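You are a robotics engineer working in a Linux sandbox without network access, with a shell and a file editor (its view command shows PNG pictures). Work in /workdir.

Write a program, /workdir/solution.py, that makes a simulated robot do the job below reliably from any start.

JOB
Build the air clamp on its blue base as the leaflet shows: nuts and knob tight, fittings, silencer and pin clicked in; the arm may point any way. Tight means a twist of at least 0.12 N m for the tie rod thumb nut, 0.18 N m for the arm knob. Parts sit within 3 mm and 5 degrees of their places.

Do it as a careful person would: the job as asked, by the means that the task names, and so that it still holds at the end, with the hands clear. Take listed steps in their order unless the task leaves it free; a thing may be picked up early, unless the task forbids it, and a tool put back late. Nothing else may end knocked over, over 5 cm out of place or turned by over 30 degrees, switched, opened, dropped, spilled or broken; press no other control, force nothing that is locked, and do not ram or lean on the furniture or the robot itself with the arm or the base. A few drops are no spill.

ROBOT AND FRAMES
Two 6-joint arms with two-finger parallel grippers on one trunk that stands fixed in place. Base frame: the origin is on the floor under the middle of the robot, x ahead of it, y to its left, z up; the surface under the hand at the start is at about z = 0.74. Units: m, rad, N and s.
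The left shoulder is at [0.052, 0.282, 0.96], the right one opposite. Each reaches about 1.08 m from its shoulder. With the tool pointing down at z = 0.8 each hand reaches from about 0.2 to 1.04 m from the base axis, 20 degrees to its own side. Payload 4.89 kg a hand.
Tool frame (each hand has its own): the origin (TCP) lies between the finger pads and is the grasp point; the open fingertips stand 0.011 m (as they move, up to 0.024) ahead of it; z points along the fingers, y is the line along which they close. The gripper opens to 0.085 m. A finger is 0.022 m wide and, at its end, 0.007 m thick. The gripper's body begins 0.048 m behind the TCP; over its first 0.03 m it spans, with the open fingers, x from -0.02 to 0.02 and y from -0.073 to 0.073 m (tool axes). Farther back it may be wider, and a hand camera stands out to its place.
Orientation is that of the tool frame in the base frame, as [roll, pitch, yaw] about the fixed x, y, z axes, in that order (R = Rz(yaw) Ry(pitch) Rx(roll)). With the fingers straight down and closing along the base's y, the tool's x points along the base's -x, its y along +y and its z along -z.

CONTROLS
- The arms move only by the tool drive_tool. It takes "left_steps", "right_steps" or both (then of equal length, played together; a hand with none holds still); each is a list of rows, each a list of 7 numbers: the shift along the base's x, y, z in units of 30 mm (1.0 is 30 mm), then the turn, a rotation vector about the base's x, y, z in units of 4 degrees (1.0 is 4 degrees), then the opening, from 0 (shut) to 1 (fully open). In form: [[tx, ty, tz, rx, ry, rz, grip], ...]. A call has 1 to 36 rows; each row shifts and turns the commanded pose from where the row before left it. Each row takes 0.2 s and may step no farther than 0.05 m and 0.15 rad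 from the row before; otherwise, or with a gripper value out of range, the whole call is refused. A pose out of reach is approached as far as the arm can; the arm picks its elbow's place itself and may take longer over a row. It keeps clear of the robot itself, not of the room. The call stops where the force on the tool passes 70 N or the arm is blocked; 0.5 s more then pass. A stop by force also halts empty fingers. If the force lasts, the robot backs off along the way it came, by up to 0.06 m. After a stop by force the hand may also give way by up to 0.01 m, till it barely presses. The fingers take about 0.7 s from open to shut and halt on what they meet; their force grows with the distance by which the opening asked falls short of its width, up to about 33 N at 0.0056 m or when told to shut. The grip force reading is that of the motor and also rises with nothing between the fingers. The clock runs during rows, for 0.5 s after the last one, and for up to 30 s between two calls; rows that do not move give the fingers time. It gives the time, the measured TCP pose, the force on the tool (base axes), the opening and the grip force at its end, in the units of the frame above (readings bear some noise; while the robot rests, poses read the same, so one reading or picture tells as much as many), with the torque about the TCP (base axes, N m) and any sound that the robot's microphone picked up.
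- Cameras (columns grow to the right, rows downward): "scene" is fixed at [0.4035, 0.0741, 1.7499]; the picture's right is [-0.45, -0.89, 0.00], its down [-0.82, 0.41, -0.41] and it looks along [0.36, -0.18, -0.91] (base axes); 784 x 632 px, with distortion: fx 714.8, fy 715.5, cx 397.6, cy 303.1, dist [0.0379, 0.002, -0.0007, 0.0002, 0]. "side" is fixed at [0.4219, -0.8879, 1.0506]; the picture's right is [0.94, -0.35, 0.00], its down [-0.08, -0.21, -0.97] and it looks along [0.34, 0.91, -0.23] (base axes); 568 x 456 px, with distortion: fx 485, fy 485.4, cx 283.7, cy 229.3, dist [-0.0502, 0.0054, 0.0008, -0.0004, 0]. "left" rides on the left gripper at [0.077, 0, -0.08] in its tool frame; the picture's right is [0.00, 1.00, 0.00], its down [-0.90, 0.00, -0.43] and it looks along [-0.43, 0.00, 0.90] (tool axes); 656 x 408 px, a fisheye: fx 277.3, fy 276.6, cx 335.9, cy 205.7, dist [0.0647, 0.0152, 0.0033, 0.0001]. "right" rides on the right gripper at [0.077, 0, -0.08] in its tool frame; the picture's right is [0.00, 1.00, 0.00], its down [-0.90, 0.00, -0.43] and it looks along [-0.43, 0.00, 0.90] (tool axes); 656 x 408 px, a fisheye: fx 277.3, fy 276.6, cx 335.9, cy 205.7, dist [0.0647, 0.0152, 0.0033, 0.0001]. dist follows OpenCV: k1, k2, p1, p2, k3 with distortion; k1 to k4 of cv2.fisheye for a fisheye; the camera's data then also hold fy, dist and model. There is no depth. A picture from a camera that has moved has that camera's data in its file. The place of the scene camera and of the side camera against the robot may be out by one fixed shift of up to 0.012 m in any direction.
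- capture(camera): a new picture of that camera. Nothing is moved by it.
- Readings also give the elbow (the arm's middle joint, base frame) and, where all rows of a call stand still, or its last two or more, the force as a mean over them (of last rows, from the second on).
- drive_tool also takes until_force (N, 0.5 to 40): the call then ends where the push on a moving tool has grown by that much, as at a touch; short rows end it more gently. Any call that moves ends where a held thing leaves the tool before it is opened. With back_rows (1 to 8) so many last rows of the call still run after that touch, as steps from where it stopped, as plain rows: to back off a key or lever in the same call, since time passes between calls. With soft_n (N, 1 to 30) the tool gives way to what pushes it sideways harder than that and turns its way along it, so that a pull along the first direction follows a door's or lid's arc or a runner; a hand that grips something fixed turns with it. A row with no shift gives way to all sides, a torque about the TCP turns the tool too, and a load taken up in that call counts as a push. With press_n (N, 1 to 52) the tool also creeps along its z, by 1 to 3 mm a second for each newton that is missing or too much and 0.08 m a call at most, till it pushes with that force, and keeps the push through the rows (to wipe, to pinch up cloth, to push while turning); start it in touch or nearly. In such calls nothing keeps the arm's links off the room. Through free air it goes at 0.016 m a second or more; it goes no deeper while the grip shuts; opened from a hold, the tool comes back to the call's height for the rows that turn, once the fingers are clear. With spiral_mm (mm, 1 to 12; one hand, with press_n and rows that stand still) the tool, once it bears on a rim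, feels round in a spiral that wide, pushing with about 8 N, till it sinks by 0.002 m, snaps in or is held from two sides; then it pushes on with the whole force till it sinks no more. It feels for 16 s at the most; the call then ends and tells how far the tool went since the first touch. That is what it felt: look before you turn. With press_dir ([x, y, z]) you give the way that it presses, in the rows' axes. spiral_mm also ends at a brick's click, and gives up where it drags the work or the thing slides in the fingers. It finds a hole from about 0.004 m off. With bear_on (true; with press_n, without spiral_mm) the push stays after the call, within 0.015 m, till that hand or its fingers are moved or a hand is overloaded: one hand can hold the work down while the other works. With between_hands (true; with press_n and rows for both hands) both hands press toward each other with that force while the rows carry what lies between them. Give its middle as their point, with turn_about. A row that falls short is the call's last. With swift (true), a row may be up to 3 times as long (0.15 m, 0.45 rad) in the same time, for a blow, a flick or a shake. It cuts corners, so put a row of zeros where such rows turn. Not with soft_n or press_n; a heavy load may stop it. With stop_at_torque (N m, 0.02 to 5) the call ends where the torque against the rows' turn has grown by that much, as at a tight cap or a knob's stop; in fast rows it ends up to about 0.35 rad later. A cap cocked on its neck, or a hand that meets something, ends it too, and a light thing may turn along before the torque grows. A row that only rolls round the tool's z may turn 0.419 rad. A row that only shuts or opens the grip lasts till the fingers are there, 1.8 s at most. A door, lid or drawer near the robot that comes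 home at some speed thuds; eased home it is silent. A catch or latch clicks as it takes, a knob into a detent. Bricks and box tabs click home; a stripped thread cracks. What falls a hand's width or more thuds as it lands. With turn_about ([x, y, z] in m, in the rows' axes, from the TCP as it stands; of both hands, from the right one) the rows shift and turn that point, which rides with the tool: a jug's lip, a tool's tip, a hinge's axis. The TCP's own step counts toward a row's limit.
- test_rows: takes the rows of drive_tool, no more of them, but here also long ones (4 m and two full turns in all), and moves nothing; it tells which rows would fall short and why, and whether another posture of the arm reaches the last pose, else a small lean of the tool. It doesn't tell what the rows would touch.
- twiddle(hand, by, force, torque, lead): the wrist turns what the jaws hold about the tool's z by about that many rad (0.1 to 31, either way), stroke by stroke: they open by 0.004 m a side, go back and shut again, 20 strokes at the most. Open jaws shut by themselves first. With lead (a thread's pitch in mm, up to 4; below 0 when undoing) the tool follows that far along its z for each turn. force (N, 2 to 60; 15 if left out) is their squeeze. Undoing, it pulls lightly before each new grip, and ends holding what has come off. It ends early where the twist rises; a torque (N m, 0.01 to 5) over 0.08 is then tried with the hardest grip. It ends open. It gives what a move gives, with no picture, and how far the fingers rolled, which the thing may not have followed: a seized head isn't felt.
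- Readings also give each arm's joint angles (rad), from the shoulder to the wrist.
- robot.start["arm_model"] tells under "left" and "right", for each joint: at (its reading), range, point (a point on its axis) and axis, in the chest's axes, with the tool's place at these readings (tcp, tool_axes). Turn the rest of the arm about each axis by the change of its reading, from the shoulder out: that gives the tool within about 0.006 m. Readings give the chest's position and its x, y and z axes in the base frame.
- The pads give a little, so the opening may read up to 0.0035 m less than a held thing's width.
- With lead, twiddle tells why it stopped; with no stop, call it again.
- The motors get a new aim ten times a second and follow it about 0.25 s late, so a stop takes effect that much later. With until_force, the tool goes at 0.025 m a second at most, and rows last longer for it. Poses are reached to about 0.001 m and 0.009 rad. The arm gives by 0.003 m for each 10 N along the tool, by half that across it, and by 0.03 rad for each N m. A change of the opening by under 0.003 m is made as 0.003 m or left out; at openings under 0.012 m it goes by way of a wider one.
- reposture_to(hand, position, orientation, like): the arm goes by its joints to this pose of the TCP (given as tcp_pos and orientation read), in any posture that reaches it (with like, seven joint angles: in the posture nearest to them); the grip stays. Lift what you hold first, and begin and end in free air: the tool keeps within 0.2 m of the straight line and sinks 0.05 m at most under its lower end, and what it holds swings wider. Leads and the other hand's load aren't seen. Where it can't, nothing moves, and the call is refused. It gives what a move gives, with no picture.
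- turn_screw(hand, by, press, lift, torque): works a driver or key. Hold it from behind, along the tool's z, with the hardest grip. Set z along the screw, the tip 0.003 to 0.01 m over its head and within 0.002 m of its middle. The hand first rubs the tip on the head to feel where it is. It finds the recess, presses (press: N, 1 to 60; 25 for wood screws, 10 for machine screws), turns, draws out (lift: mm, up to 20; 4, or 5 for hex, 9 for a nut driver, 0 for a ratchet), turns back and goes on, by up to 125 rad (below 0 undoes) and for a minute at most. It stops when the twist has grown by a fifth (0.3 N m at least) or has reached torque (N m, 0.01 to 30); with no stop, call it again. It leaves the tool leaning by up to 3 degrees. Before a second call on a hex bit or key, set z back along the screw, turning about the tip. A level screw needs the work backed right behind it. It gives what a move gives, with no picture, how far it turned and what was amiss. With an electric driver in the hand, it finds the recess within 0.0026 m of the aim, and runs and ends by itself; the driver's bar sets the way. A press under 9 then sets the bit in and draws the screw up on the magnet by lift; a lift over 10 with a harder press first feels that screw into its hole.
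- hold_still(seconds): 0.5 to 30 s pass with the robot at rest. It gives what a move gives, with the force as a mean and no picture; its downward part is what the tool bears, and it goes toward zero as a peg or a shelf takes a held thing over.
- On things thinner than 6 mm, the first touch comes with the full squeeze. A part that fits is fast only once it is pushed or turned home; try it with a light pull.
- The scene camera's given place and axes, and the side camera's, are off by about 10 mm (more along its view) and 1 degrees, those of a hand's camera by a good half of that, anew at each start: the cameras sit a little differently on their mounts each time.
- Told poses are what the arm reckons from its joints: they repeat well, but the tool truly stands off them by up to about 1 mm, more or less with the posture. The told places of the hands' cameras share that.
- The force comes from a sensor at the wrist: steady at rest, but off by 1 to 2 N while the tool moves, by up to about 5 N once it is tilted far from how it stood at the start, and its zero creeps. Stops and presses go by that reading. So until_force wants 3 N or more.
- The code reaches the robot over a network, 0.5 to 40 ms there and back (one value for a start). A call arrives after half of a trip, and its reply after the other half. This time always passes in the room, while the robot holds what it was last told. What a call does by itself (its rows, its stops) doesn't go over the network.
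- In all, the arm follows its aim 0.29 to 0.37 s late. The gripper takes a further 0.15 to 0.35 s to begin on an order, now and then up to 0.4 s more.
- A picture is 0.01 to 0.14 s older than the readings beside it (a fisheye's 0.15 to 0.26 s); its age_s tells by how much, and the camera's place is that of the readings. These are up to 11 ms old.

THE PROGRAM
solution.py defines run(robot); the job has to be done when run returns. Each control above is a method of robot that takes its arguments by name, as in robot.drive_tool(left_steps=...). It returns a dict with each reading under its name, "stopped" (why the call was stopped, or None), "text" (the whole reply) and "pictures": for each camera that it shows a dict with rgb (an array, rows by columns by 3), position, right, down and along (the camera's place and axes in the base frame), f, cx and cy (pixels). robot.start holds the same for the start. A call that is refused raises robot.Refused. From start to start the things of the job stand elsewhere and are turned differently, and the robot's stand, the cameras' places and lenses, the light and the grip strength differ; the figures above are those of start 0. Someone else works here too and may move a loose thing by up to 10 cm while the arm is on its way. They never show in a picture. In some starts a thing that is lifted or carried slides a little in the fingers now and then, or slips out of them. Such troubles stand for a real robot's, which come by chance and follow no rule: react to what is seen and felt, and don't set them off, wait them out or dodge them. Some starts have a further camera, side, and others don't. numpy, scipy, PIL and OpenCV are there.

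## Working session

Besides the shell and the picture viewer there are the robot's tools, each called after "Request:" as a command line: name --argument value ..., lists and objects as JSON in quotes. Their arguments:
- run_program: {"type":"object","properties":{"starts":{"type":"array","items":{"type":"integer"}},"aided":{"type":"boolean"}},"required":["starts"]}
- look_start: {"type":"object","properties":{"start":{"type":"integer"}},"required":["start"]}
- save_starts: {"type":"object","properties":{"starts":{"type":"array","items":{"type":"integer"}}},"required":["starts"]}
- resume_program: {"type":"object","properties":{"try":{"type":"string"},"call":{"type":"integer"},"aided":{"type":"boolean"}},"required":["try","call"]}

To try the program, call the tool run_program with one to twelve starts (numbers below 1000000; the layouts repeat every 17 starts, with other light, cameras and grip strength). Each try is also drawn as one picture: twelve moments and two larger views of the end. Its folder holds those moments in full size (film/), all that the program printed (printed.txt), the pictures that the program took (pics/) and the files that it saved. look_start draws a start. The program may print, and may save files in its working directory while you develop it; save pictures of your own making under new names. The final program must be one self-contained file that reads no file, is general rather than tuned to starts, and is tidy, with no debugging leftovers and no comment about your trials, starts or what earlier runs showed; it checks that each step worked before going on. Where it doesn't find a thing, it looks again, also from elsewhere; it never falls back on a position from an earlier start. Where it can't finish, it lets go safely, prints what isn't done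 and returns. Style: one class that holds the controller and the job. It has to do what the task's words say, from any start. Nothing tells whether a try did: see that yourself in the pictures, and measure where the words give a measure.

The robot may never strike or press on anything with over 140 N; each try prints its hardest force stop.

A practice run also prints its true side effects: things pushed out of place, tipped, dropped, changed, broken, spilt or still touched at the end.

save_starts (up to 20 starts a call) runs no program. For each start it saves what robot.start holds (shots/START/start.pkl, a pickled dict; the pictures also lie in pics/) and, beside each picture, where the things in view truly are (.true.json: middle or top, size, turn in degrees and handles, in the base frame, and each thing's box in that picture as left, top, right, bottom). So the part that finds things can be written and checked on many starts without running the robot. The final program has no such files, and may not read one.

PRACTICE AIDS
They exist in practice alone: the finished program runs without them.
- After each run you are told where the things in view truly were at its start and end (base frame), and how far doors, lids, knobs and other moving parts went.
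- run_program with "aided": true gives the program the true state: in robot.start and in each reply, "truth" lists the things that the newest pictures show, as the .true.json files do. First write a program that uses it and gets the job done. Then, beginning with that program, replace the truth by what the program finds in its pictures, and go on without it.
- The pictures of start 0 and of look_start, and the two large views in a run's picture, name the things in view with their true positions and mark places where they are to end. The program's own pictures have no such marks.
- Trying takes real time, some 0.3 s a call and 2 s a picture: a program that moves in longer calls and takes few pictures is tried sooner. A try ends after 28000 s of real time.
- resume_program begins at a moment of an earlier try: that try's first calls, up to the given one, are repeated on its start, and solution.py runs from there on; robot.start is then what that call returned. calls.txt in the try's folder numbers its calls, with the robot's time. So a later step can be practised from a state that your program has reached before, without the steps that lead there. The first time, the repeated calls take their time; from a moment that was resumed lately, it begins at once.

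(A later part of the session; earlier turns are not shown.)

View /workdir/v/m0.png

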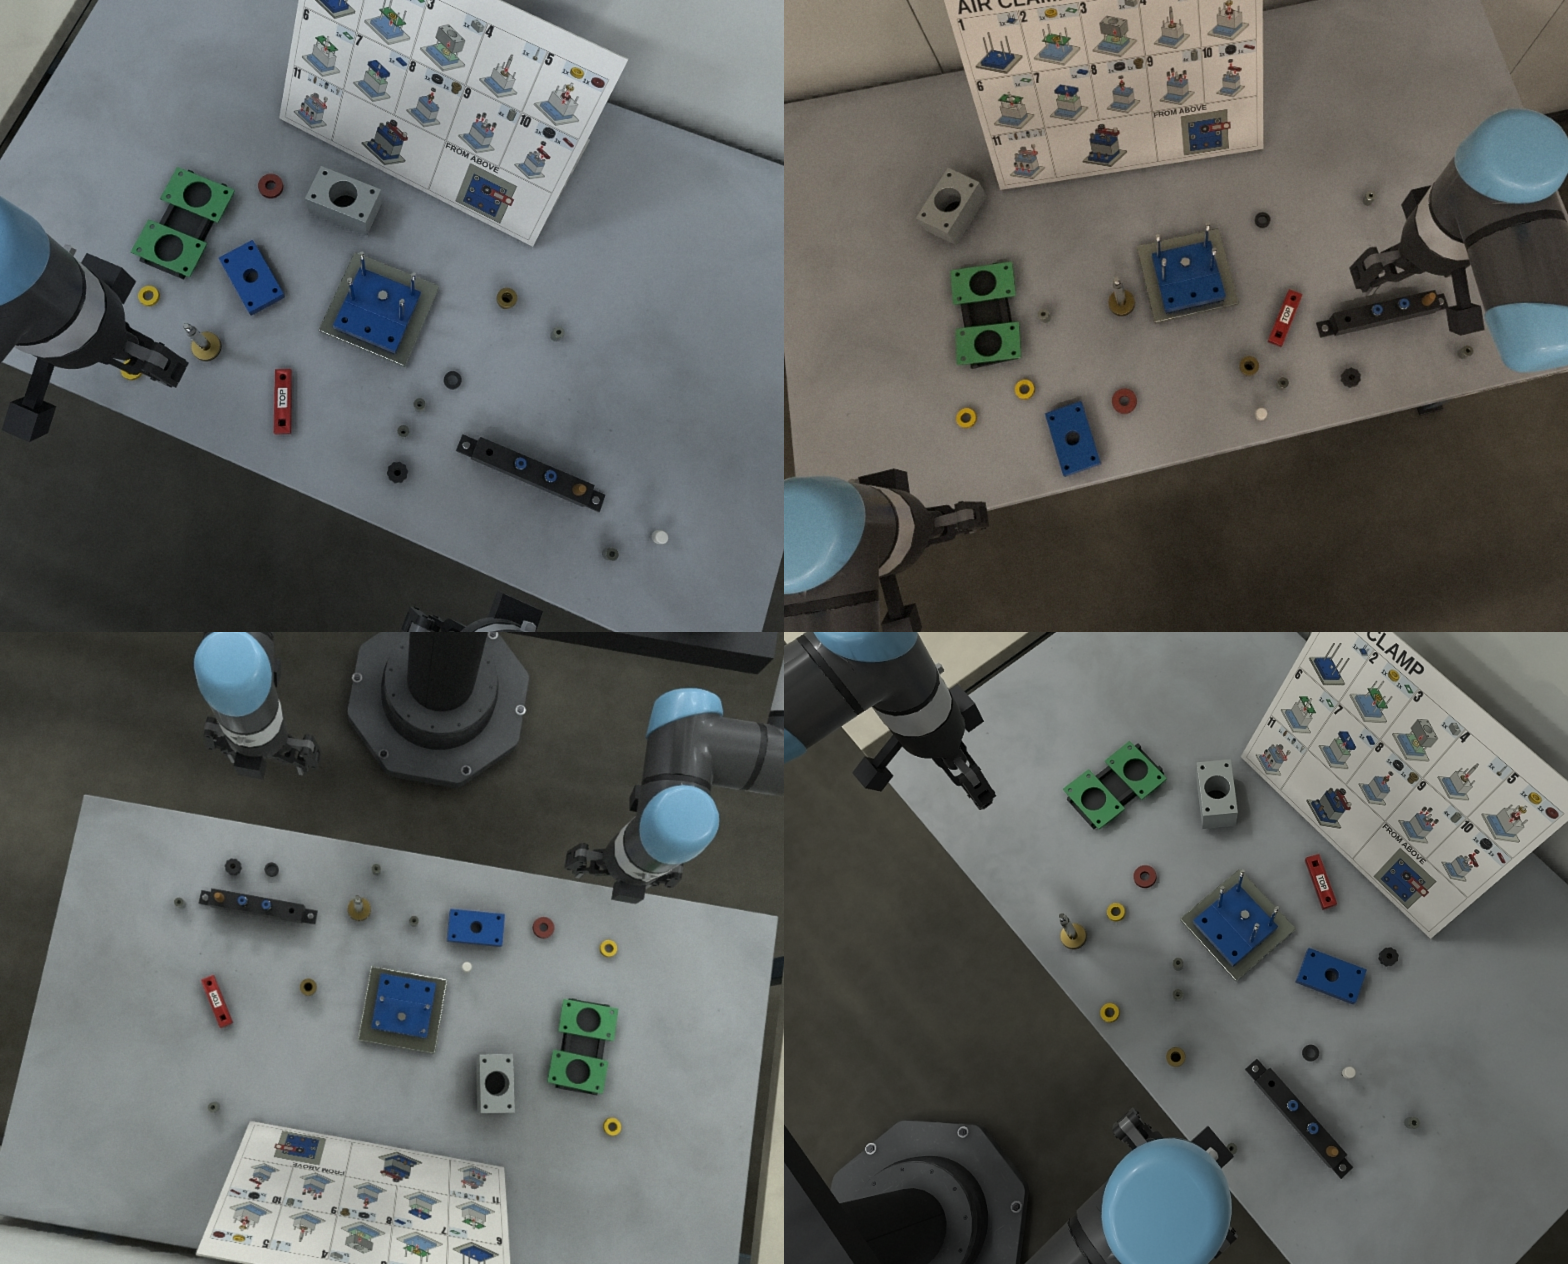

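View /workdir/v/m1.png

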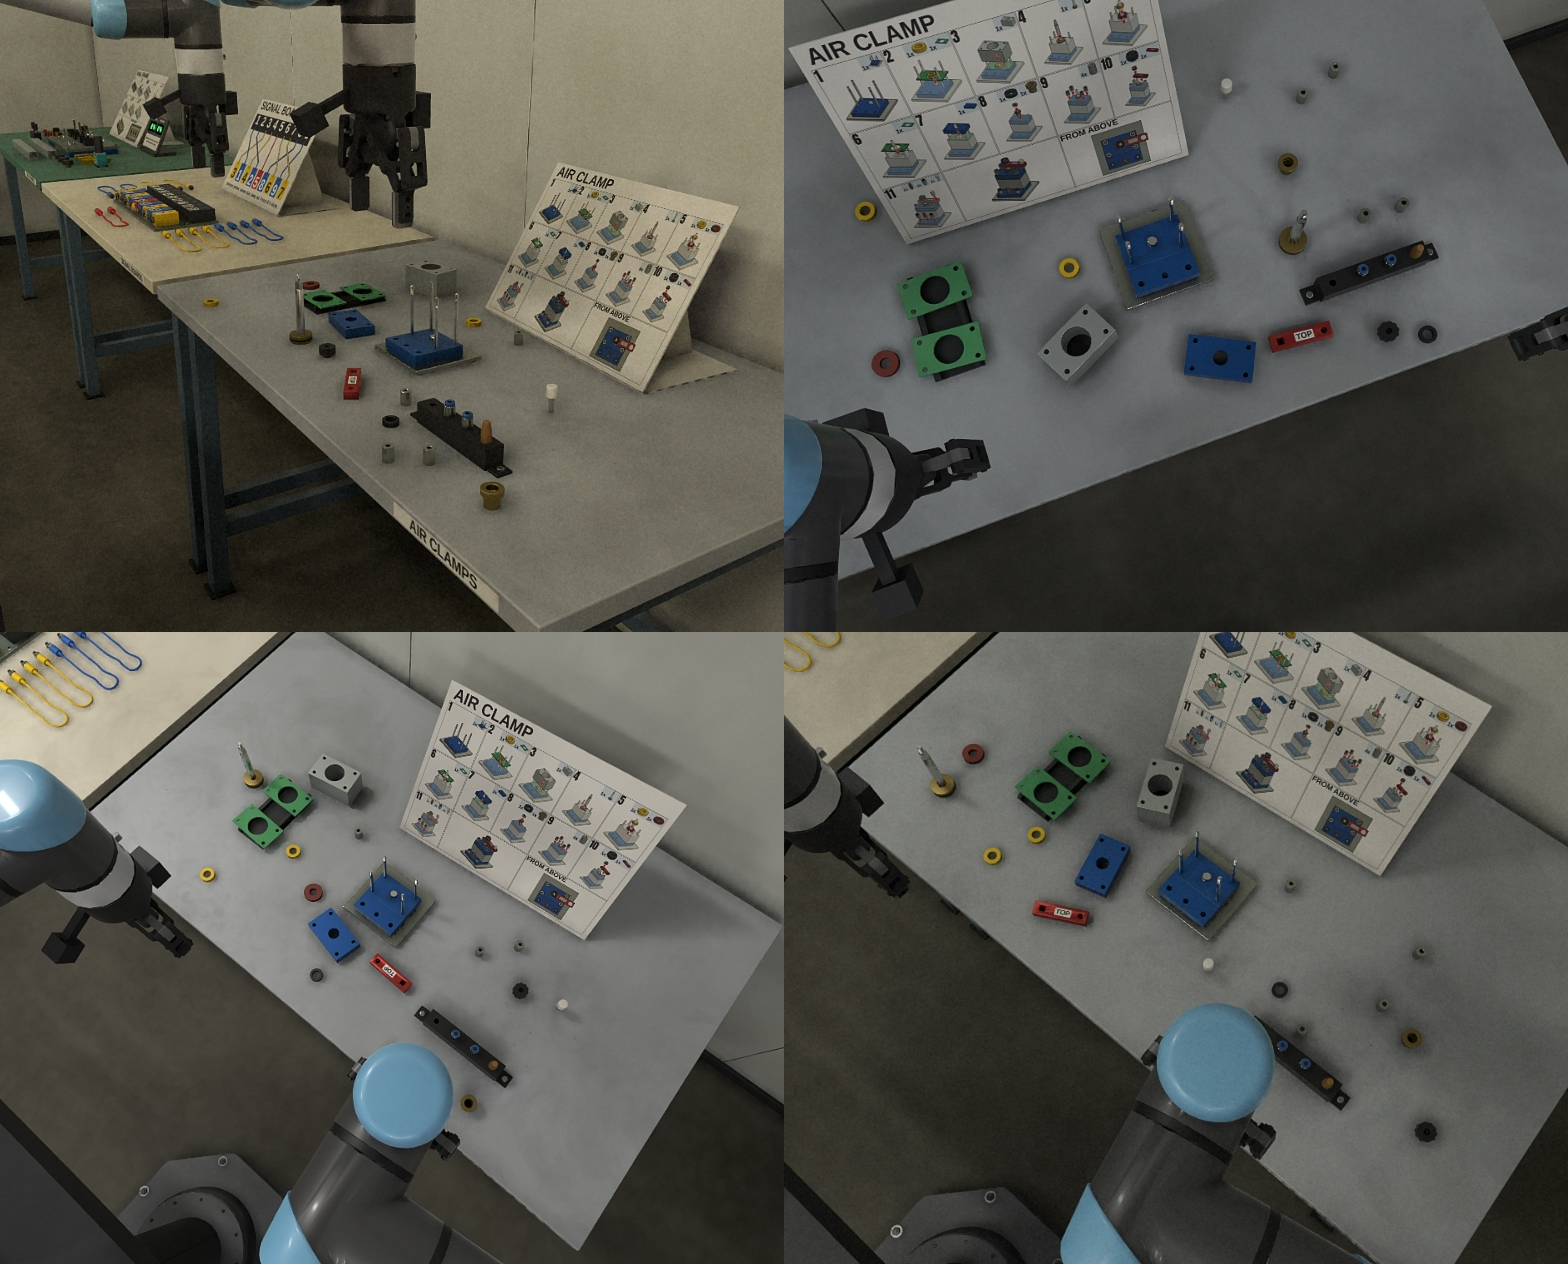

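View /workdir/v/m2.png

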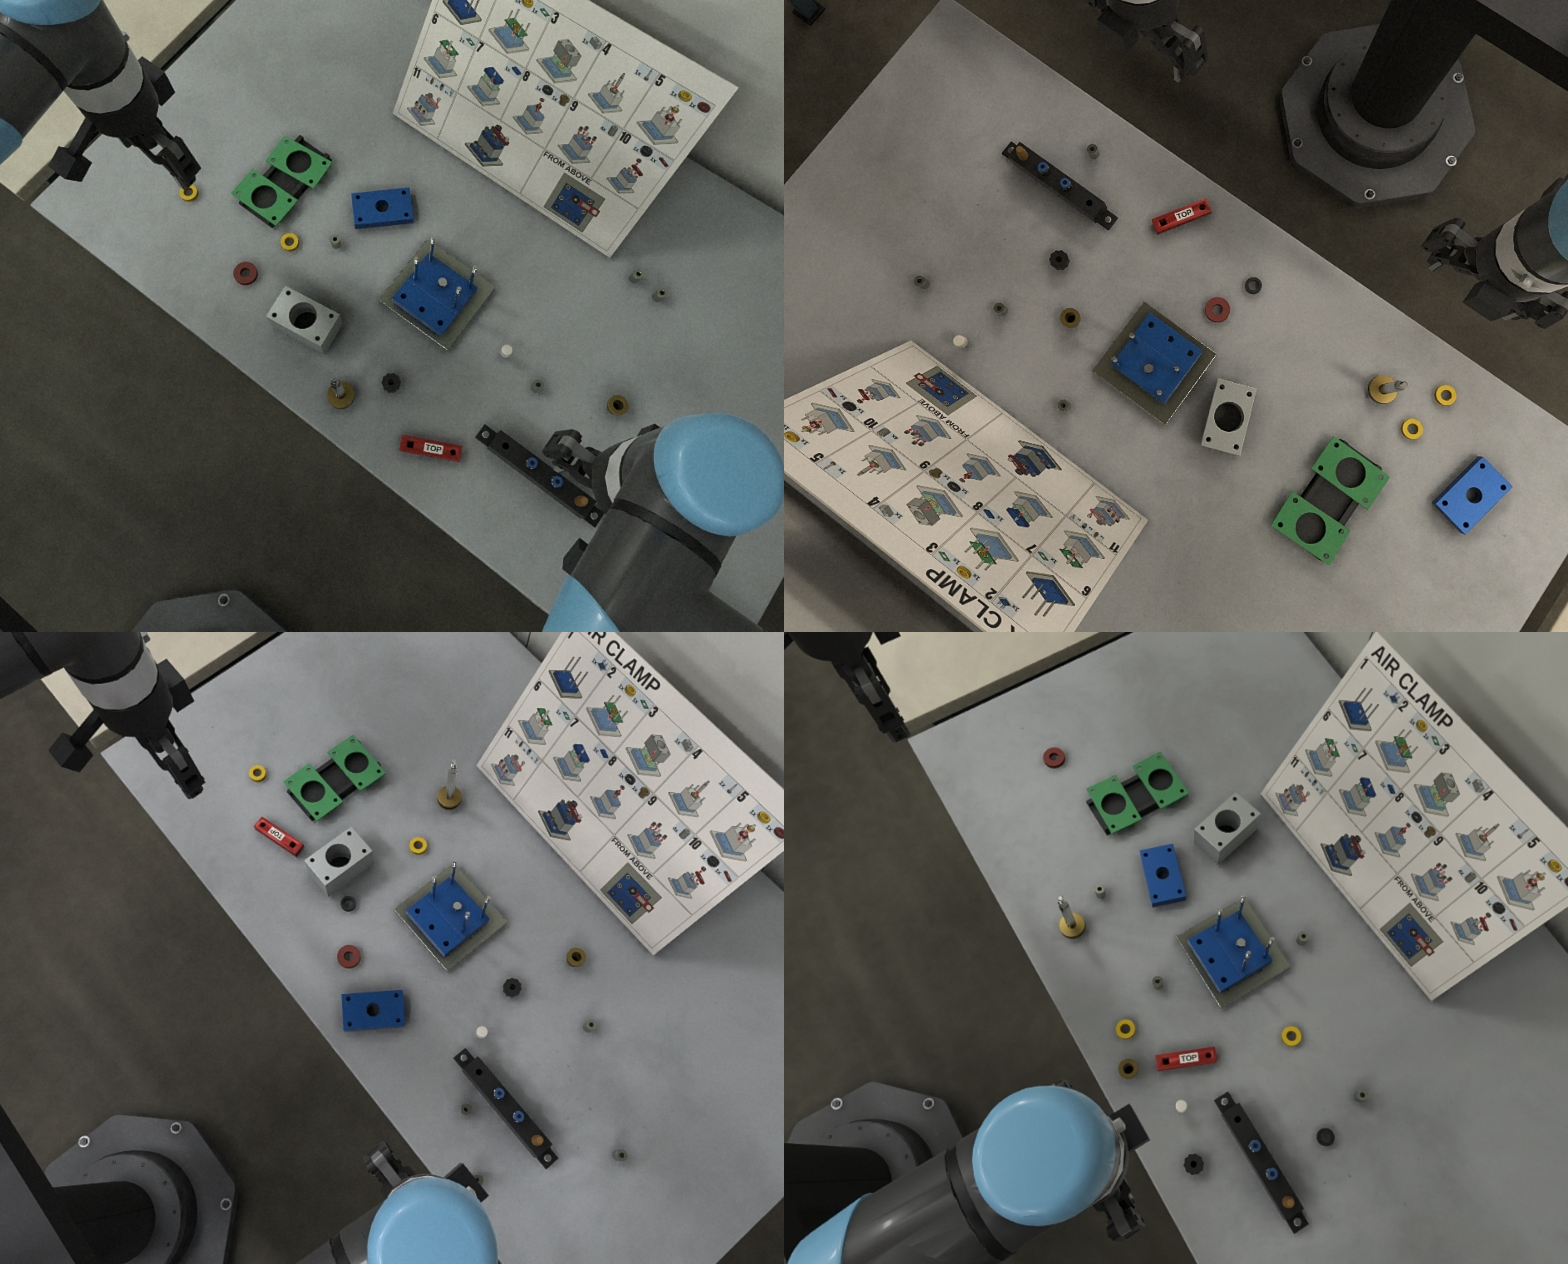

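View /workdir/v/m3.png

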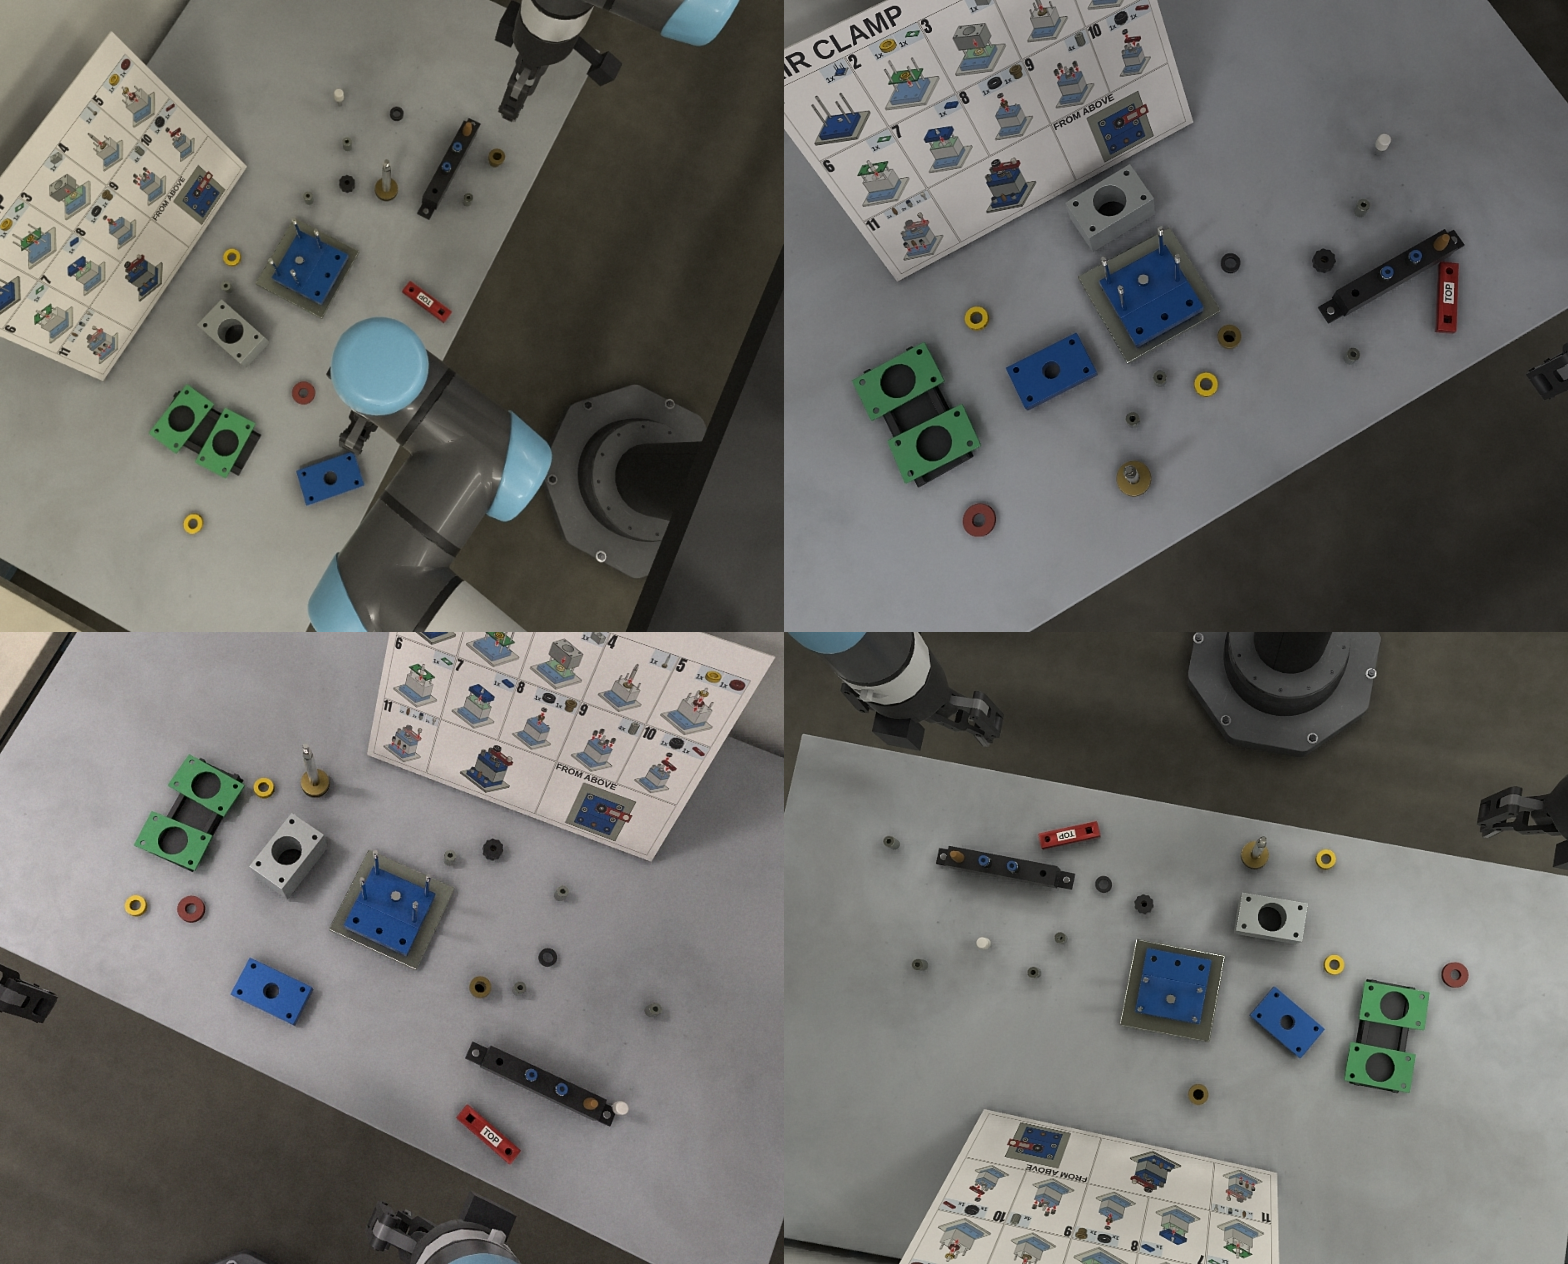

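```bash
cd /workdir; python3 -c "
import json,glob,pickle,collections, numpy as np
allp=collections.defaultdict(list)
for i in range(17):
    th={}
    for f in glob.glob(f'shots/{i}/pics/*.true.json'):
        for t in json.load(open(f))['things']:
            th[(t['name'],tuple(t.get('centre',t.get('top',[]))))]=t
    s=pickle.load(open(f'shots/{i}/start.pkl','rb'))
    print(i,len(th),s['left_tcp_pos'],s['right_tcp_pos'],s['left_orientation'],s['right_orientation'],s['chest position'])
    for k,t in th.items(): allp[k[0]].append((k[1],t['size'],t['yaw']))
for n,l in allp.items():
    p=np.array([x[0] for x in l]); sz=np.array([x[1] for x in l])
    print(n,len(l),p.min(0),p.max(0),sz.min(0),sz.max(0), sorted(set(int(x[2]) for x in l)) if 'gask' in n else '')
"
```

```text
0 16 [0.611, 0.2521, 1.0859] [0.6786, -0.3821, 1.0637] [-3.142, 0.0, -3.141] [-3.14, 0.0, 3.141] [-0.0001, 0.0001, 0.96]
1 16 [0.6322, 0.1979, 1.0883] [0.5211, -0.2065, 1.0502] [-3.141, 0.0, -3.141] [-3.141, 0.002, -3.141] [0.0001, -0.0, 0.96]
2 16 [0.5517, 0.2454, 1.0116] [0.6979, -0.3232, 1.0366] [3.141, 0.0, -3.142] [-3.142, -0.002, -3.142] [-0.0001, 0.0, 0.96]
3 16 [0.6292, 0.2917, 1.0068] [0.5652, -0.2021, 1.0523] [-3.142, 0.0, -3.141] [-3.142, -0.002, 3.142] [-0.0001, -0.0002, 0.9601]
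4 16 [0.66, 0.2716, 0.9895] [0.5543, -0.262, 1.0637] [-3.14, 0.0, 3.141] [3.14, -0.002, 3.14] [0.0001, -0.0001, 0.9599]
5 16 [0.6149, 0.157, 1.0241] [0.5892, -0.4642, 1.0759] [-3.14, 0.0, -3.141] [-3.142, 0.0, -3.141] [0.0, -0.0001, 0.9599]
6 16 [0.6195, 0.1307, 1.0751] [0.5508, -0.485, 1.044] [3.14, 0.002, -3.14] [-3.141, 0.0, 3.141] [-0.0, 0.0001, 0.9602]
7 16 [0.5363, 0.1631, 1.065] [0.5598, -0.2231, 1.028] [3.142, 0.0, 3.14] [-3.141, -0.001, 3.14] [-0.0, 0.0, 0.9598]
8 16 [0.5318, 0.2716, 1.0514] [0.5683, -0.1862, 1.0461] [-3.14, 0.0, 3.14] [-3.142, 0.002, 3.14] [0.0001, 0.0001, 0.96]
9 16 [0.711, 0.3663, 1.0043] [0.7055, -0.2605, 1.0036] [3.141, 0.0, 3.14] [-3.14, 0.0, 3.14] [0.0001, -0.0001, 0.96]
10 16 [0.5906, 0.2429, 1.0018] [0.5766, -0.2069, 1.0044] [3.142, 0.001, 3.14] [3.141, 0.0, 3.141] [0.0001, 0.0, 0.9599]
11 16 [0.6364, 0.2237, 1.062] [0.5503, -0.3407, 1.0554] [-3.141, 0.0, 3.141] [-3.141, 0.0, -3.141] [0.0001, -0.0, 0.96]
12 16 [0.5928, 0.2659, 1.0782] [0.5611, -0.2841, 1.0299] [-3.142, 0.0, -3.141] [3.142, -0.002, -3.14] [0.0001, 0.0001, 0.96]
13 16 [0.6368, 0.1892, 1.0144] [0.6568, -0.2658, 1.0069] [3.142, 0.0, 3.14] [3.141, 0.0, 3.14] [-0.0001, 0.0001, 0.9602]
14 16 [0.5262, 0.1932, 1.0681] [0.5439, -0.3209, 1.0317] [3.142, 0.0, -3.141] [3.141, 0.0, 3.142] [0.0, 0.0001, 0.9601]
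15 16 [0.5675, 0.2861, 1.0722] [0.5335, -0.1713, 1.0599] [3.141, 0.001, 3.142] [3.14, 0.002, 3.141] [0.0, 0.0002, 0.9601]
16 16 [0.6231, 0.2318, 1.0415] [0.618, -0.4036, 1.0178] [3.141, 0.0, -3.141] [3.141, 0.0, 3.141] [0.0, -0.0, 0.9601]
cylinder gasket 34 [0.81  0.143 0.755] [0.907 0.35  0.755] [0.092 0.054 0.003] [0.092 0.054 0.003] [-98, -97, -95, -94, -93, -92, -91, -90, -89, -88, -87, -84]
buffer ring 34 [ 0.616 -0.262  0.744] [1.053 0.47  0.744] [0.028 0.028 0.008] [0.028 0.028 0.008] 
cylinder barrel 17 [ 0.696 -0.072  0.765] [1.043 0.292 0.765] [0.092 0.054 0.05 ] [0.092 0.054 0.05 ] 
piston rod 17 [ 0.639 -0.347  0.8  ] [0.984 0.485 0.8  ] [0.039 0.039 0.12 ] [0.039 0.039 0.12 ] 
piston ring 17 [ 0.674 -0.01   0.744] [0.96  0.493 0.744] [0.036 0.036 0.008] [0.036 0.036 0.008] 
cylinder head 17 [ 0.65  -0.213  0.749] [0.913 0.443 0.749] [0.092 0.054 0.018] [0.092 0.054 0.018] 
rod bush 17 [ 0.63  -0.574  0.752] [ 0.986 -0.048  0.752] [0.028 0.028 0.024] [0.028 0.028 0.024] 
rod wiper 17 [ 0.618 -0.47   0.744] [0.987 0.058 0.744] [0.024 0.024 0.008] [0.024 0.024 0.008] 
clamp arm 17 [ 0.638 -0.37   0.747] [0.995 0.219 0.747] [0.086 0.022 0.014] [0.086 0.022 0.014] 
tie rod thumb nut 68 [ 0.621 -0.545  0.751] [1.06  0.213 0.751] [0.016 0.016 0.022] [0.016 0.016 0.022] 
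arm knob 17 [ 0.639 -0.464  0.749] [0.987 0.011 0.749] [0.028 0.028 0.018] [0.028 0.028 0.018] 
```

```bash
cd /workdir; cat > lib.py <<'EOF'
import numpy as np, cv2
from scipy.spatial.transform import Rotation as Rot
def ray(p, uv):
    uv=np.asarray(uv,float).reshape(-1,1,2)
    K=np.array([[p['f'],0,p['cx']],[0,p.get('fy',p['f']),p['cy']],[0,0,1]])
    d=np.array(p['dist'],float)
    n=(cv2.fisheye.undistortPoints(uv,K,d) if p['model']=='fisheye' else cv2.undistortPoints(uv,K,d)).reshape(-1,2)
    R=np.array([p['right'],p['down'],p['along']])
    v=np.c_[n,np.ones(len(n))]@R
    return v/np.linalg.norm(v,axis=1,keepdims=True)
def hit(p,uv,z):
    v=ray(p,uv); o=np.array(p['position'])
    return o+v*((z-o[2])/v[:,2])[:,None]
def proj(p,P):
    P=np.asarray(P,float).reshape(-1,3)
    R=np.array([p['right'],p['down'],p['along']])
    c=(P-np.array(p['position']))@R.T
    K=np.array([[p['f'],0,p['cx']],[0,p.get('fy',p['f']),p['cy']],[0,0,1]])
    d=np.array(p['dist'],float)
    if p['model']=='fisheye':
        return cv2.fisheye.projectPoints(c.reshape(-1,1,3),np.zeros(3),np.zeros(3),K,d)[0].reshape(-1,2)
    return cv2.projectPoints(c,np.zeros(3),np.zeros(3),K,d)[0].reshape(-1,2)
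def tri(rs):
    A=np.zeros((3,3));b=np.zeros(3)
    for o,v in rs:
        M=np.eye(3)-np.outer(v,v);A+=M;b+=M@np.array(o)
    return np.linalg.solve(A,b)
EOF
python3 -c "
from lib import *
import json
sc=json.load(open('shots/0/pics/000_scene.json'));sd=json.load(open('shots/0/pics/000_side.json'))
print(hit(sc,[[220,228],[449,148]],0.742))
print(tri([(sc['position'],ray(sc,[143,51])[0]),(sd['position'],ray(sd,[450,146])[0])]))
print(hit(sc,[[335,279],[340,300],[478,312],[577,266],[321,226]],0.76))
print(hit(sc,[[521,285],[543,273],[565,266],[497,297]],0.78))
"

```

```text
[[ 1.05172965  0.07042398  0.742     ]
 [ 1.02413955 -0.33435163  0.742     ]]
[1.20614348 0.0652318  0.98156089]
[[ 0.87708142 -0.05512936  0.76      ]
 [ 0.84146893 -0.04719649  0.76      ]
 [ 0.73038683 -0.22489788  0.76      ]
 [ 0.72958992 -0.39947226  0.76      ]
 [ 0.97218229 -0.07415538  0.76      ]]
[[ 0.73344705 -0.29798512  0.78      ]
 [ 0.73589721 -0.33784312  0.78      ]
 [ 0.73113047 -0.37371851  0.78      ]
 [ 0.73236705 -0.25600843  0.78      ]]
```

```bash
cd /workdir; cat > devbase.py <<'EOF'
import numpy as np, cv2, pickle
from scipy.spatial.transform import Rotation as Rot

DOWN = Rot.from_matrix([[-1, 0, 0], [0, 1, 0], [0, 0, -1]])
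def down(yaw=0.0, pitch=0.0):
    return Rot.from_euler('z', yaw, degrees=True) * Rot.from_euler('y', -pitch, degrees=True) * DOWN

class Dev:
    def __init__(s, robot):
        s.r = robot; s.last = robot.start; s.grip = {h: min(1.0, robot.start[h + '_opening'] / 0.085) for h in ('left', 'right')}; s.n = 0
    def pose(s, h):
        return np.array(s.last[h + '_tcp_pos']), Rot.from_euler('xyz', s.last[h + '_orientation'])
    def move(s, h, p=None, R=None, grip=None, step=0.04, astep=0.13, still=0, **kw):
        p0, R0 = s.pose(h)
        p = p0 if p is None else np.array(p, float); R = R0 if R is None else R
        if grip is not None: s.grip[h] = grip
        rv = (R * R0.inv()).as_rotvec(); d = p - p0
        n = max(1, int(np.ceil(max(np.linalg.norm(d) / step, np.linalg.norm(rv) / astep))))
        rows = [list(d / n / 0.03) + list(np.degrees(rv) / n / 4) + [s.grip[h]]] * n + [[0] * 6 + [s.grip[h]]] * still
        while rows:
            s.last = s.r.drive_tool(**{h + '_steps': [[float(x) for x in r] for r in rows[:36]]}, **kw); rows = rows[36:]
            if s.last['stopped']: print('stopped', s.last['stopped']); break
        return s.last
    def show(s, h, tag=''):
        l = s.last
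        print(tag, l['time'], l[h + '_tcp_pos'], l[h + '_orientation'], 'F', l[h + '_ft_force'], 'T', l[h + '_ft_torque'], 'o', l[h + '_opening'], l[h + '_gripper_force'], l['stopped'])
    def snap(s, cam, name):
        r = s.r.capture(camera=cam); p = dict(r['pictures'][cam])
        if cam in ('left', 'right'):
            src = r if cam + '_tcp_pos' in r else s.last
            p['tcp'] = src[cam + '_tcp_pos']; p['rpy'] = src[cam + '_orientation']; p['opening'] = src[cam + '_opening']
        cv2.imwrite(f'my_{name}.png', p['rgb'][..., ::-1])
        q = {k: v for k, v in p.items() if k != 'rgb'}
        pickle.dump(q, open(f'my_{name}.pkl', 'wb'))
        return r
    def cam_at(s, h, c, R, **kw):
        return s.move(h, np.array(c) - R.apply([0.077, 0, -0.08]), R, **kw)
EOF
cat devbase.py > solution.py; cat >> solution.py <<'EOF'

def run(robot):
    d = Dev(robot)
    a = np.array([1.052, 0.070, 0.742]); b = np.array([1.024, -0.334, 0.742]); up = np.array([0.154, -0.01, 0.24])
    n = np.cross(b - a, up); n /= np.linalg.norm(n)
    if n[0] > 0: n = -n
    print(n)
    d.move('left', [0.55, 0.40, 1.09])
    print(d.last['text']); print(d.last.keys(), d.last['pictures'].keys())
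    R = down(-4, 40)
    d.move('right', [0.85, -0.15, 1.05], R); d.show('right')
    r = d.snap('right', 'all'); print(r['text']); print(r.keys())
    k = 0
    for v in (0.72, 0.42, 0.14):
        for u in (0.1, 0.3, 0.5, 0.7, 0.9):
            t = a + (b - a) * u + up * v
            d.cam_at('right', t + n * 0.145, R); d.show('right')
            d.snap('right', f'leaf{k}'); k += 1
    d.move('right', [0.8, -0.2, 1.05], down())
EOF
```

```text
(no output)
```

Request:
run_program --starts '[0]'

```text
start 0: the program ran to its end; ended at 26 s after 34 calls; force stops 0; side effects: none; picture: runs/002_start0/film.png
truly, at the start (base frame, m): cylinder gasket middle [0.825, 0.246, 0.755], turned -92.0 degrees; cylinder gasket middle [0.903, 0.245, 0.755], turned -90.0 degrees; buffer ring middle [0.736, 0.09, 0.744], turned -37.0 degrees; buffer ring middle [0.63, 0.153, 0.744], turned 147.0 degrees; cylinder barrel middle [0.958, 0.075, 0.765], turned 2.0 degrees; piston rod middle [0.707, 0.226, 0.8], turned -149.0 degrees; piston ring middle [0.706, 0.35, 0.744], turned -165.0 degrees; cylinder head middle [0.853, 0.108, 0.749], turned -98.0 degrees; rod bush middle [0.664, -0.24, 0.752], turned 20.0 degrees; rod wiper middle [0.987, -0.031, 0.744], turned -34.0 degrees; clamp arm middle [0.797, -0.212, 0.747], turned -179.0 degrees; tie rod thumb nut middle [0.931, -0.275, 0.751], turned 171.0 degrees; tie rod thumb nut middle [0.63, -0.3, 0.751], turned 36.0 degrees; tie rod thumb nut middle [0.886, -0.211, 0.751], turned 114.0 degrees; tie rod thumb nut middle [0.663, -0.033, 0.751], turned 170.0 degrees; arm knob middle [0.804, -0.464, 0.749], turned 21.0 degrees
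truly, at the end (base frame, m): cylinder gasket middle [0.825, 0.246, 0.755], turned -92.0 degrees; cylinder gasket middle [0.903, 0.245, 0.755], turned -90.0 degrees; buffer ring middle [0.736, 0.09, 0.744], turned -37.0 degrees; buffer ring middle [0.63, 0.153, 0.744], turned 147.0 degrees; cylinder barrel middle [0.958, 0.075, 0.765], turned 2.0 degrees; piston rod middle [0.707, 0.226, 0.8], turned -149.0 degrees; piston ring middle [0.706, 0.35, 0.744], turned -165.0 degrees; cylinder head middle [0.853, 0.108, 0.749], turned -98.0 degrees; rod bush middle [0.664, -0.24, 0.752], turned 20.0 degrees; rod wiper middle [0.987, -0.031, 0.744], turned -34.0 degrees; clamp arm middle [0.797, -0.212, 0.747], turned -179.0 degrees; tie rod thumb nut middle [0.931, -0.275, 0.751], turned 171.0 degrees; tie rod thumb nut middle [0.63, -0.3, 0.751], turned 36.0 degrees; tie rod thumb nut middle [0.886, -0.211, 0.751], turned 114.0 degrees; tie rod thumb nut middle [0.663, -0.033, 0.751], turned 170.0 degrees; arm knob middle [0.804, -0.464, 0.749], turned 21.0 degrees
8]
left joints allow a turn about the tool's z of: [2.793, -3.142]
chest position: [-0.0001, 0.0002, 0.96]
chest axes: [[1.0, 0.0001, 0.0], [-0.0001, 1.0, -0.0001], [0.0, 0.0001, 1.0]]
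dict_keys(['stopped', 'text', 'time', 'left_tcp_pos', 'left_orientation', 'left_ft_force', 'left_ft_torque', 'left_opening', 'left_gripper_force', 'left_joint angles', 'left_elbow', 'right_tcp_pos', 'right_orientation', 'right_ft_force', 'right_ft_torque', 'right_opening', 'right_gripper_force', 'right_joint angles', 'right_elbow', "left joints allow a turn about the tool's z of", 'chest position', 'chest axes', 'pictures']) dict_keys([])
 4.1 [0.8493, -0.1493, 1.0495] [-3.138, 0.693, 3.073] F [-1.4, 1.6, 1.1] T [-0.14, -0.04, -0.15] o 0.0853 0.1 None
taken
dict_keys(['stopped', 'text', 'taken', 'pictures'])
 6.3 [1.018, -0.0527, 1.011] [-3.142, 0.702, 3.07] F [-0.8, 2.0, 0.6] T [-0.18, 0.01, -0.21] o 0.0853 0.0 None
 7.2 [1.0186, -0.0527, 1.0108] [3.14, 0.703, 3.07] F [-0.2, 1.9, 0.9] T [-0.16, 0.08, -0.2] o 0.0853 0.1 None
 8.2 [1.0198, -0.0545, 1.0095] [3.14, 0.705, 3.07] F [-1.2, 2.1, 1.2] T [-0.19, 0.0, -0.22] o 0.0853 0.1 None
 9.2 [1.0262, -0.0663, 1.0079] [3.136, 0.707, 3.07] F [-1.1, 1.5, 0.5] T [-0.12, -0.02, -0.17] o 0.0853 0.1 None
 10.6 [1.0623, -0.1559, 0.9976] [3.134, 0.707, 3.072] F [-1.4, 1.9, 1.2] T [-0.16, -0.03, -0.2] o 0.0853 0.0 None
 11.6 [1.062, -0.1522, 0.9954] [3.135, 0.709, 3.072] F [-1.2, 1.8, 0.7] T [-0.15, -0.03, -0.19] o 0.0853 0.0 None
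 12.5 [1.0619, -0.1495, 0.9919] [3.133, 0.711, 3.072] F [-0.9, 2.2, 1.3] T [-0.21, 0.05, -0.22] o 0.0853 0.0 None
 13.5 [1.0634, -0.1481, 0.9827] [3.133, 0.711, 3.072] F [-0.9, 1.2, 0.8] T [-0.09, -0.01, -0.14] o 0.0853 0.1 None
 14.8 [1.0863, -0.2166, 0.9098] [-3.142, 0.696, 3.075] F [-0.6, 2.0, 0.8] T [-0.19, 0.03, -0.21] o 0.0853 0.2 None
 16.2 [1.0796, -0.2965, 0.9094] [-3.135, 0.703, 3.072] F [-1.1, 1.5, 0.7] T [-0.13, 0.0, -0.18] o 0.0853 0.2 None
 18.3 [1.0671, -0.1282, 0.8739] [-3.138, 0.703, 3.07] F [-0.9, 2.1, 1.2] T [-0.18, 0.03, -0.23] o 0.0853 0.2 None
 19.2 [1.0624, -0.112, 0.8669] [3.138, 0.705, 3.071] F [-1.4, 1.9, 0.7] T [-0.16, -0.08, -0.19] o 0.0853 0.0 None
 20.4 [1.0477, -0.1333, 0.8424] [3.133, 0.696, 3.068] F [-1.1, 2.4, 0.9] T [-0.21, 0.0, -0.24] o 0.0853 0.1 None
 21.7 [1.0422, -0.2128, 0.8424] [-3.14, 0.695, 3.075] F [-1.6, 1.8, 0.5] T [-0.16, -0.1, -0.2] o 0.0853 0.0 None
 23.1 [1.0369, -0.2948, 0.8418] [-3.136, 0.704, 3.074] F [-0.8, 2.2, 0.8] T [-0.19, 0.02, -0.24] o 0.0853 0.0 None
```

```bash
cd /workdir; ls runs/002_start0 runs/002_start0/*/ | head -80; head -c 2500 runs/002_start0/printed.txt; cat runs/002_start0/calls.txt | cut -c1-200 | head -20
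```

```text
runs/002_start0:
calls.txt
film
film.png
my_all.pkl
my_all.png
my_leaf0.pkl
my_leaf0.png
my_leaf1.pkl
my_leaf1.png
my_leaf10.pkl
my_leaf10.png
my_leaf11.pkl
my_leaf11.png
my_leaf12.pkl
my_leaf12.png
my_leaf13.pkl
my_leaf13.png
my_leaf14.pkl
my_leaf14.png
my_leaf2.pkl
my_leaf2.png
my_leaf3.pkl
my_leaf3.png
my_leaf4.pkl
my_leaf4.png
my_leaf5.pkl
my_leaf5.png
my_leaf6.pkl
my_leaf6.png
my_leaf7.pkl
my_leaf7.png
my_leaf8.pkl
my_leaf8.png
my_leaf9.pkl
my_leaf9.png
pics
printed.txt
solution.py

runs/002_start0/film/:
00_0s.png
01_0s.png
02_6s.png
03_6s.png
04_12s.png
05_12s.png
06_18s.png
07_18s.png
08_26s.png
09_26s.png
10_26s.png
11_26s.png

runs/002_start0/pics/:
000_left.json
000_left.png
000_right.json
000_right.png
000_scene.json
000_scene.png
000_side.json
000_side.png
003_right.json
003_right.png
006_right.json
006_right.png
008_right.json
008_right.png
010_right.json
010_right.png
012_right.json
012_right.png
014_right.json
014_right.png
017_right.json
017_right.png
019_right.json
019_right.png
021_right.json
[-0.83910635  0.05815589  0.54084973]
time: 1.8
left_tcp_pos: [0.55, 0.4, 1.0906]
left_orientation: [-3.14, 0.002, -3.141]
left_ft_force: [-0.5, -0.1, 0.0]
left_ft_torque: [0.03, -0.07, -0.01]
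left_opening: 0.0853
left_gripper_force: 0.0
left_joint angles: [-0.237, -0.04, 0.0, 1.745, 1.705, 1.569, -0.237]
left_elbow: [0.045, 0.409, 1.3848]
right_tcp_pos: [0.6788, -0.3816, 1.0636]
right_orientation: [-3.14, 0.0, 3.141]
right_ft_force: [-0.1, -0.1, 0.1]
right_ft_torque: [0.02, 0.0, 0.0]
right_opening: 0.0853
right_gripper_force: 0.0
right_joint angles: [-0.155, 0.283, 0.0, 1.45, 1.733, 1.573, -0.155]
right_elbow: [0.178, -0.4311, 1.368]
left joints allow a turn about the tool's z of: [2.793, -3.142]
chest position: [-0.0001, 0.0002, 0.96]
chest axes: [[1.0, 0.0001, 0.0], [-0.0001, 1.0, -0.0001], [0.0, 0.0001, 1.0]]
dict_keys(['stopped', 'text', 'time', 'left_tcp_pos', 'left_orientation', 'left_ft_force', 'left_ft_torque', 'left_opening', 'left_gripper_force', 'left_joint angles', 'left_elbow', 'right_tcp_pos', 'right_orientation', 'right_ft_force', 'right_ft_torque', 'right_opening', 'right_gripper_force', 'right_joint angles', 'right_elbow', "left joints allow a turn about the tool's z of", 'chest position', 'chest axes', 'pictures']) dict_keys([])
 4.1 [0.8493, -0.1493, 1.0495] [-3.138, 0.693, 3.073] F [-1.4, 1.6, 1.1] T [-0.14, -0.04, -0.15] o 0.0853 0.1 None
taken
dict_keys(['stopped', 'text', 'taken', 'pictures'])
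 6.3 [1.018, -0.0527, 1.011] [-3.142, 0.702, 3.07] F [-0.8, 2.0, 0.6] T [-0.18, 0.01, -0.21] o 0.0853 0.0 None
 7.2 [1.0186, -0.0527, 1.0108] [3.14, 0.703, 3.07] F [-0.2, 1.9, 0.9] T [-0.16, 0.08, -0.2] o 0.0853 0.1 None
 8.2 [1.0198, -0.0545, 1.0095] [3.14, 0.705, 3.07] F [-1.2, 2.1, 1.2] T [-0.19, 0.0, -0.22] o 0.0853 0.1 None
 9.2 [1.0262, -0.0663, 1.0079] [3.136, 0.707, 3.07] F [-1.1, 1.5, 0.5] T [-0.12, -0.02, -0.17] o 0.0853 0.1 None
 10.6 [1.0623, -0.1559, 0.9976] [3.134, 0.707, 3.072] F [-1.4, 1.9, 1.2] T [-0.16, -0.03, -0.2] o 0.0853 0.0 None
 11.6 [1.062, -0.1522, 0.9954] [3.135, 0.709, 3.072] F [-1.2, 1.8, 0.7] T [-0.15, -0.03, -0.19] o 0.0853 0.0 None
 12.5 [1.0619, -0.1495, 0.9919] [3.133, 0.711, 3.072] F [-0.9, 2.2, 1.3] T [-0.21, 0.05, -0.22] o 0.0853 0.0 None
 13.5 [1.0634, -0.1481, 0.9827] [3.133, 0.711, 3.072] F [-0.9, 1.2, 0.8] T [-0.09, -0.01, -0.14] o 0.0853 0.1 None
 14.8 [1.0863, -0.2166, 0.9098] [-3.142, 0.696, 3.075] F [-0.6, 2.0, 0.8] T [-0.19, 0.03, -0.21] o 0.0853 0.2 None
 16.2 [1.0796, -0.2965, 0.9094] [-3.135, 0.1 1.8 s drive_tool
2 4.1 s drive_tool
3 4.1 s capture
4 6.3 s drive_tool
5 6.3 s capture
6 7.2 s drive_tool
7 7.3 s capture
8 8.2 s drive_tool
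9 8.2 s capture
10 9.2 s drive_tool
11 9.2 s capture
12 10.6 s drive_tool
13 10.7 s capture
14 11.6 s drive_tool
15 11.6 s capture
16 12.5 s drive_tool
17 12.6 s capture
18 13.5 s drive_tool
19 13.5 s capture
20 14.8 s drive_tool
```

```bash
cd /workdir; cat > rect.py <<'EOF'
from lib import *
import pickle,sys
def load(d,n):
    p=pickle.load(open(f'{d}/my_{n}.pkl','rb')); p['bgr']=cv2.imread(f'{d}/my_{n}.png'); return p
def rect(p,o,ex,ey,w,h,res):
    u,v=np.meshgrid(np.arange(w)*res,np.arange(h)*res)
    P=np.array(o)+u[...,None]*ex+v[...,None]*ey
    m=proj(p,P.reshape(-1,3)).reshape(h,w,2).astype(np.float32)
    return cv2.remap(p['bgr'],m[...,0],m[...,1],cv2.INTER_CUBIC)
EOF
python3 -c "
from rect import *
a = np.array([1.052, 0.070, 0.742]); b = np.array([1.024, -0.334, 0.742]); up = np.array([0.154, -0.01, 0.24])
ex=(b-a)/np.linalg.norm(b-a); ey=-up/np.linalg.norm(up)
for k in (0,4,8,10,12,13):
    p=load('runs/002_start0',f'leaf{k}')
    cv2.imwrite(f'v/l{k}.png',rect(p,a+up*1.05-ex*0.02,ex,ey,1500,1050,0.0003))
"
```

```text
(no output)
```

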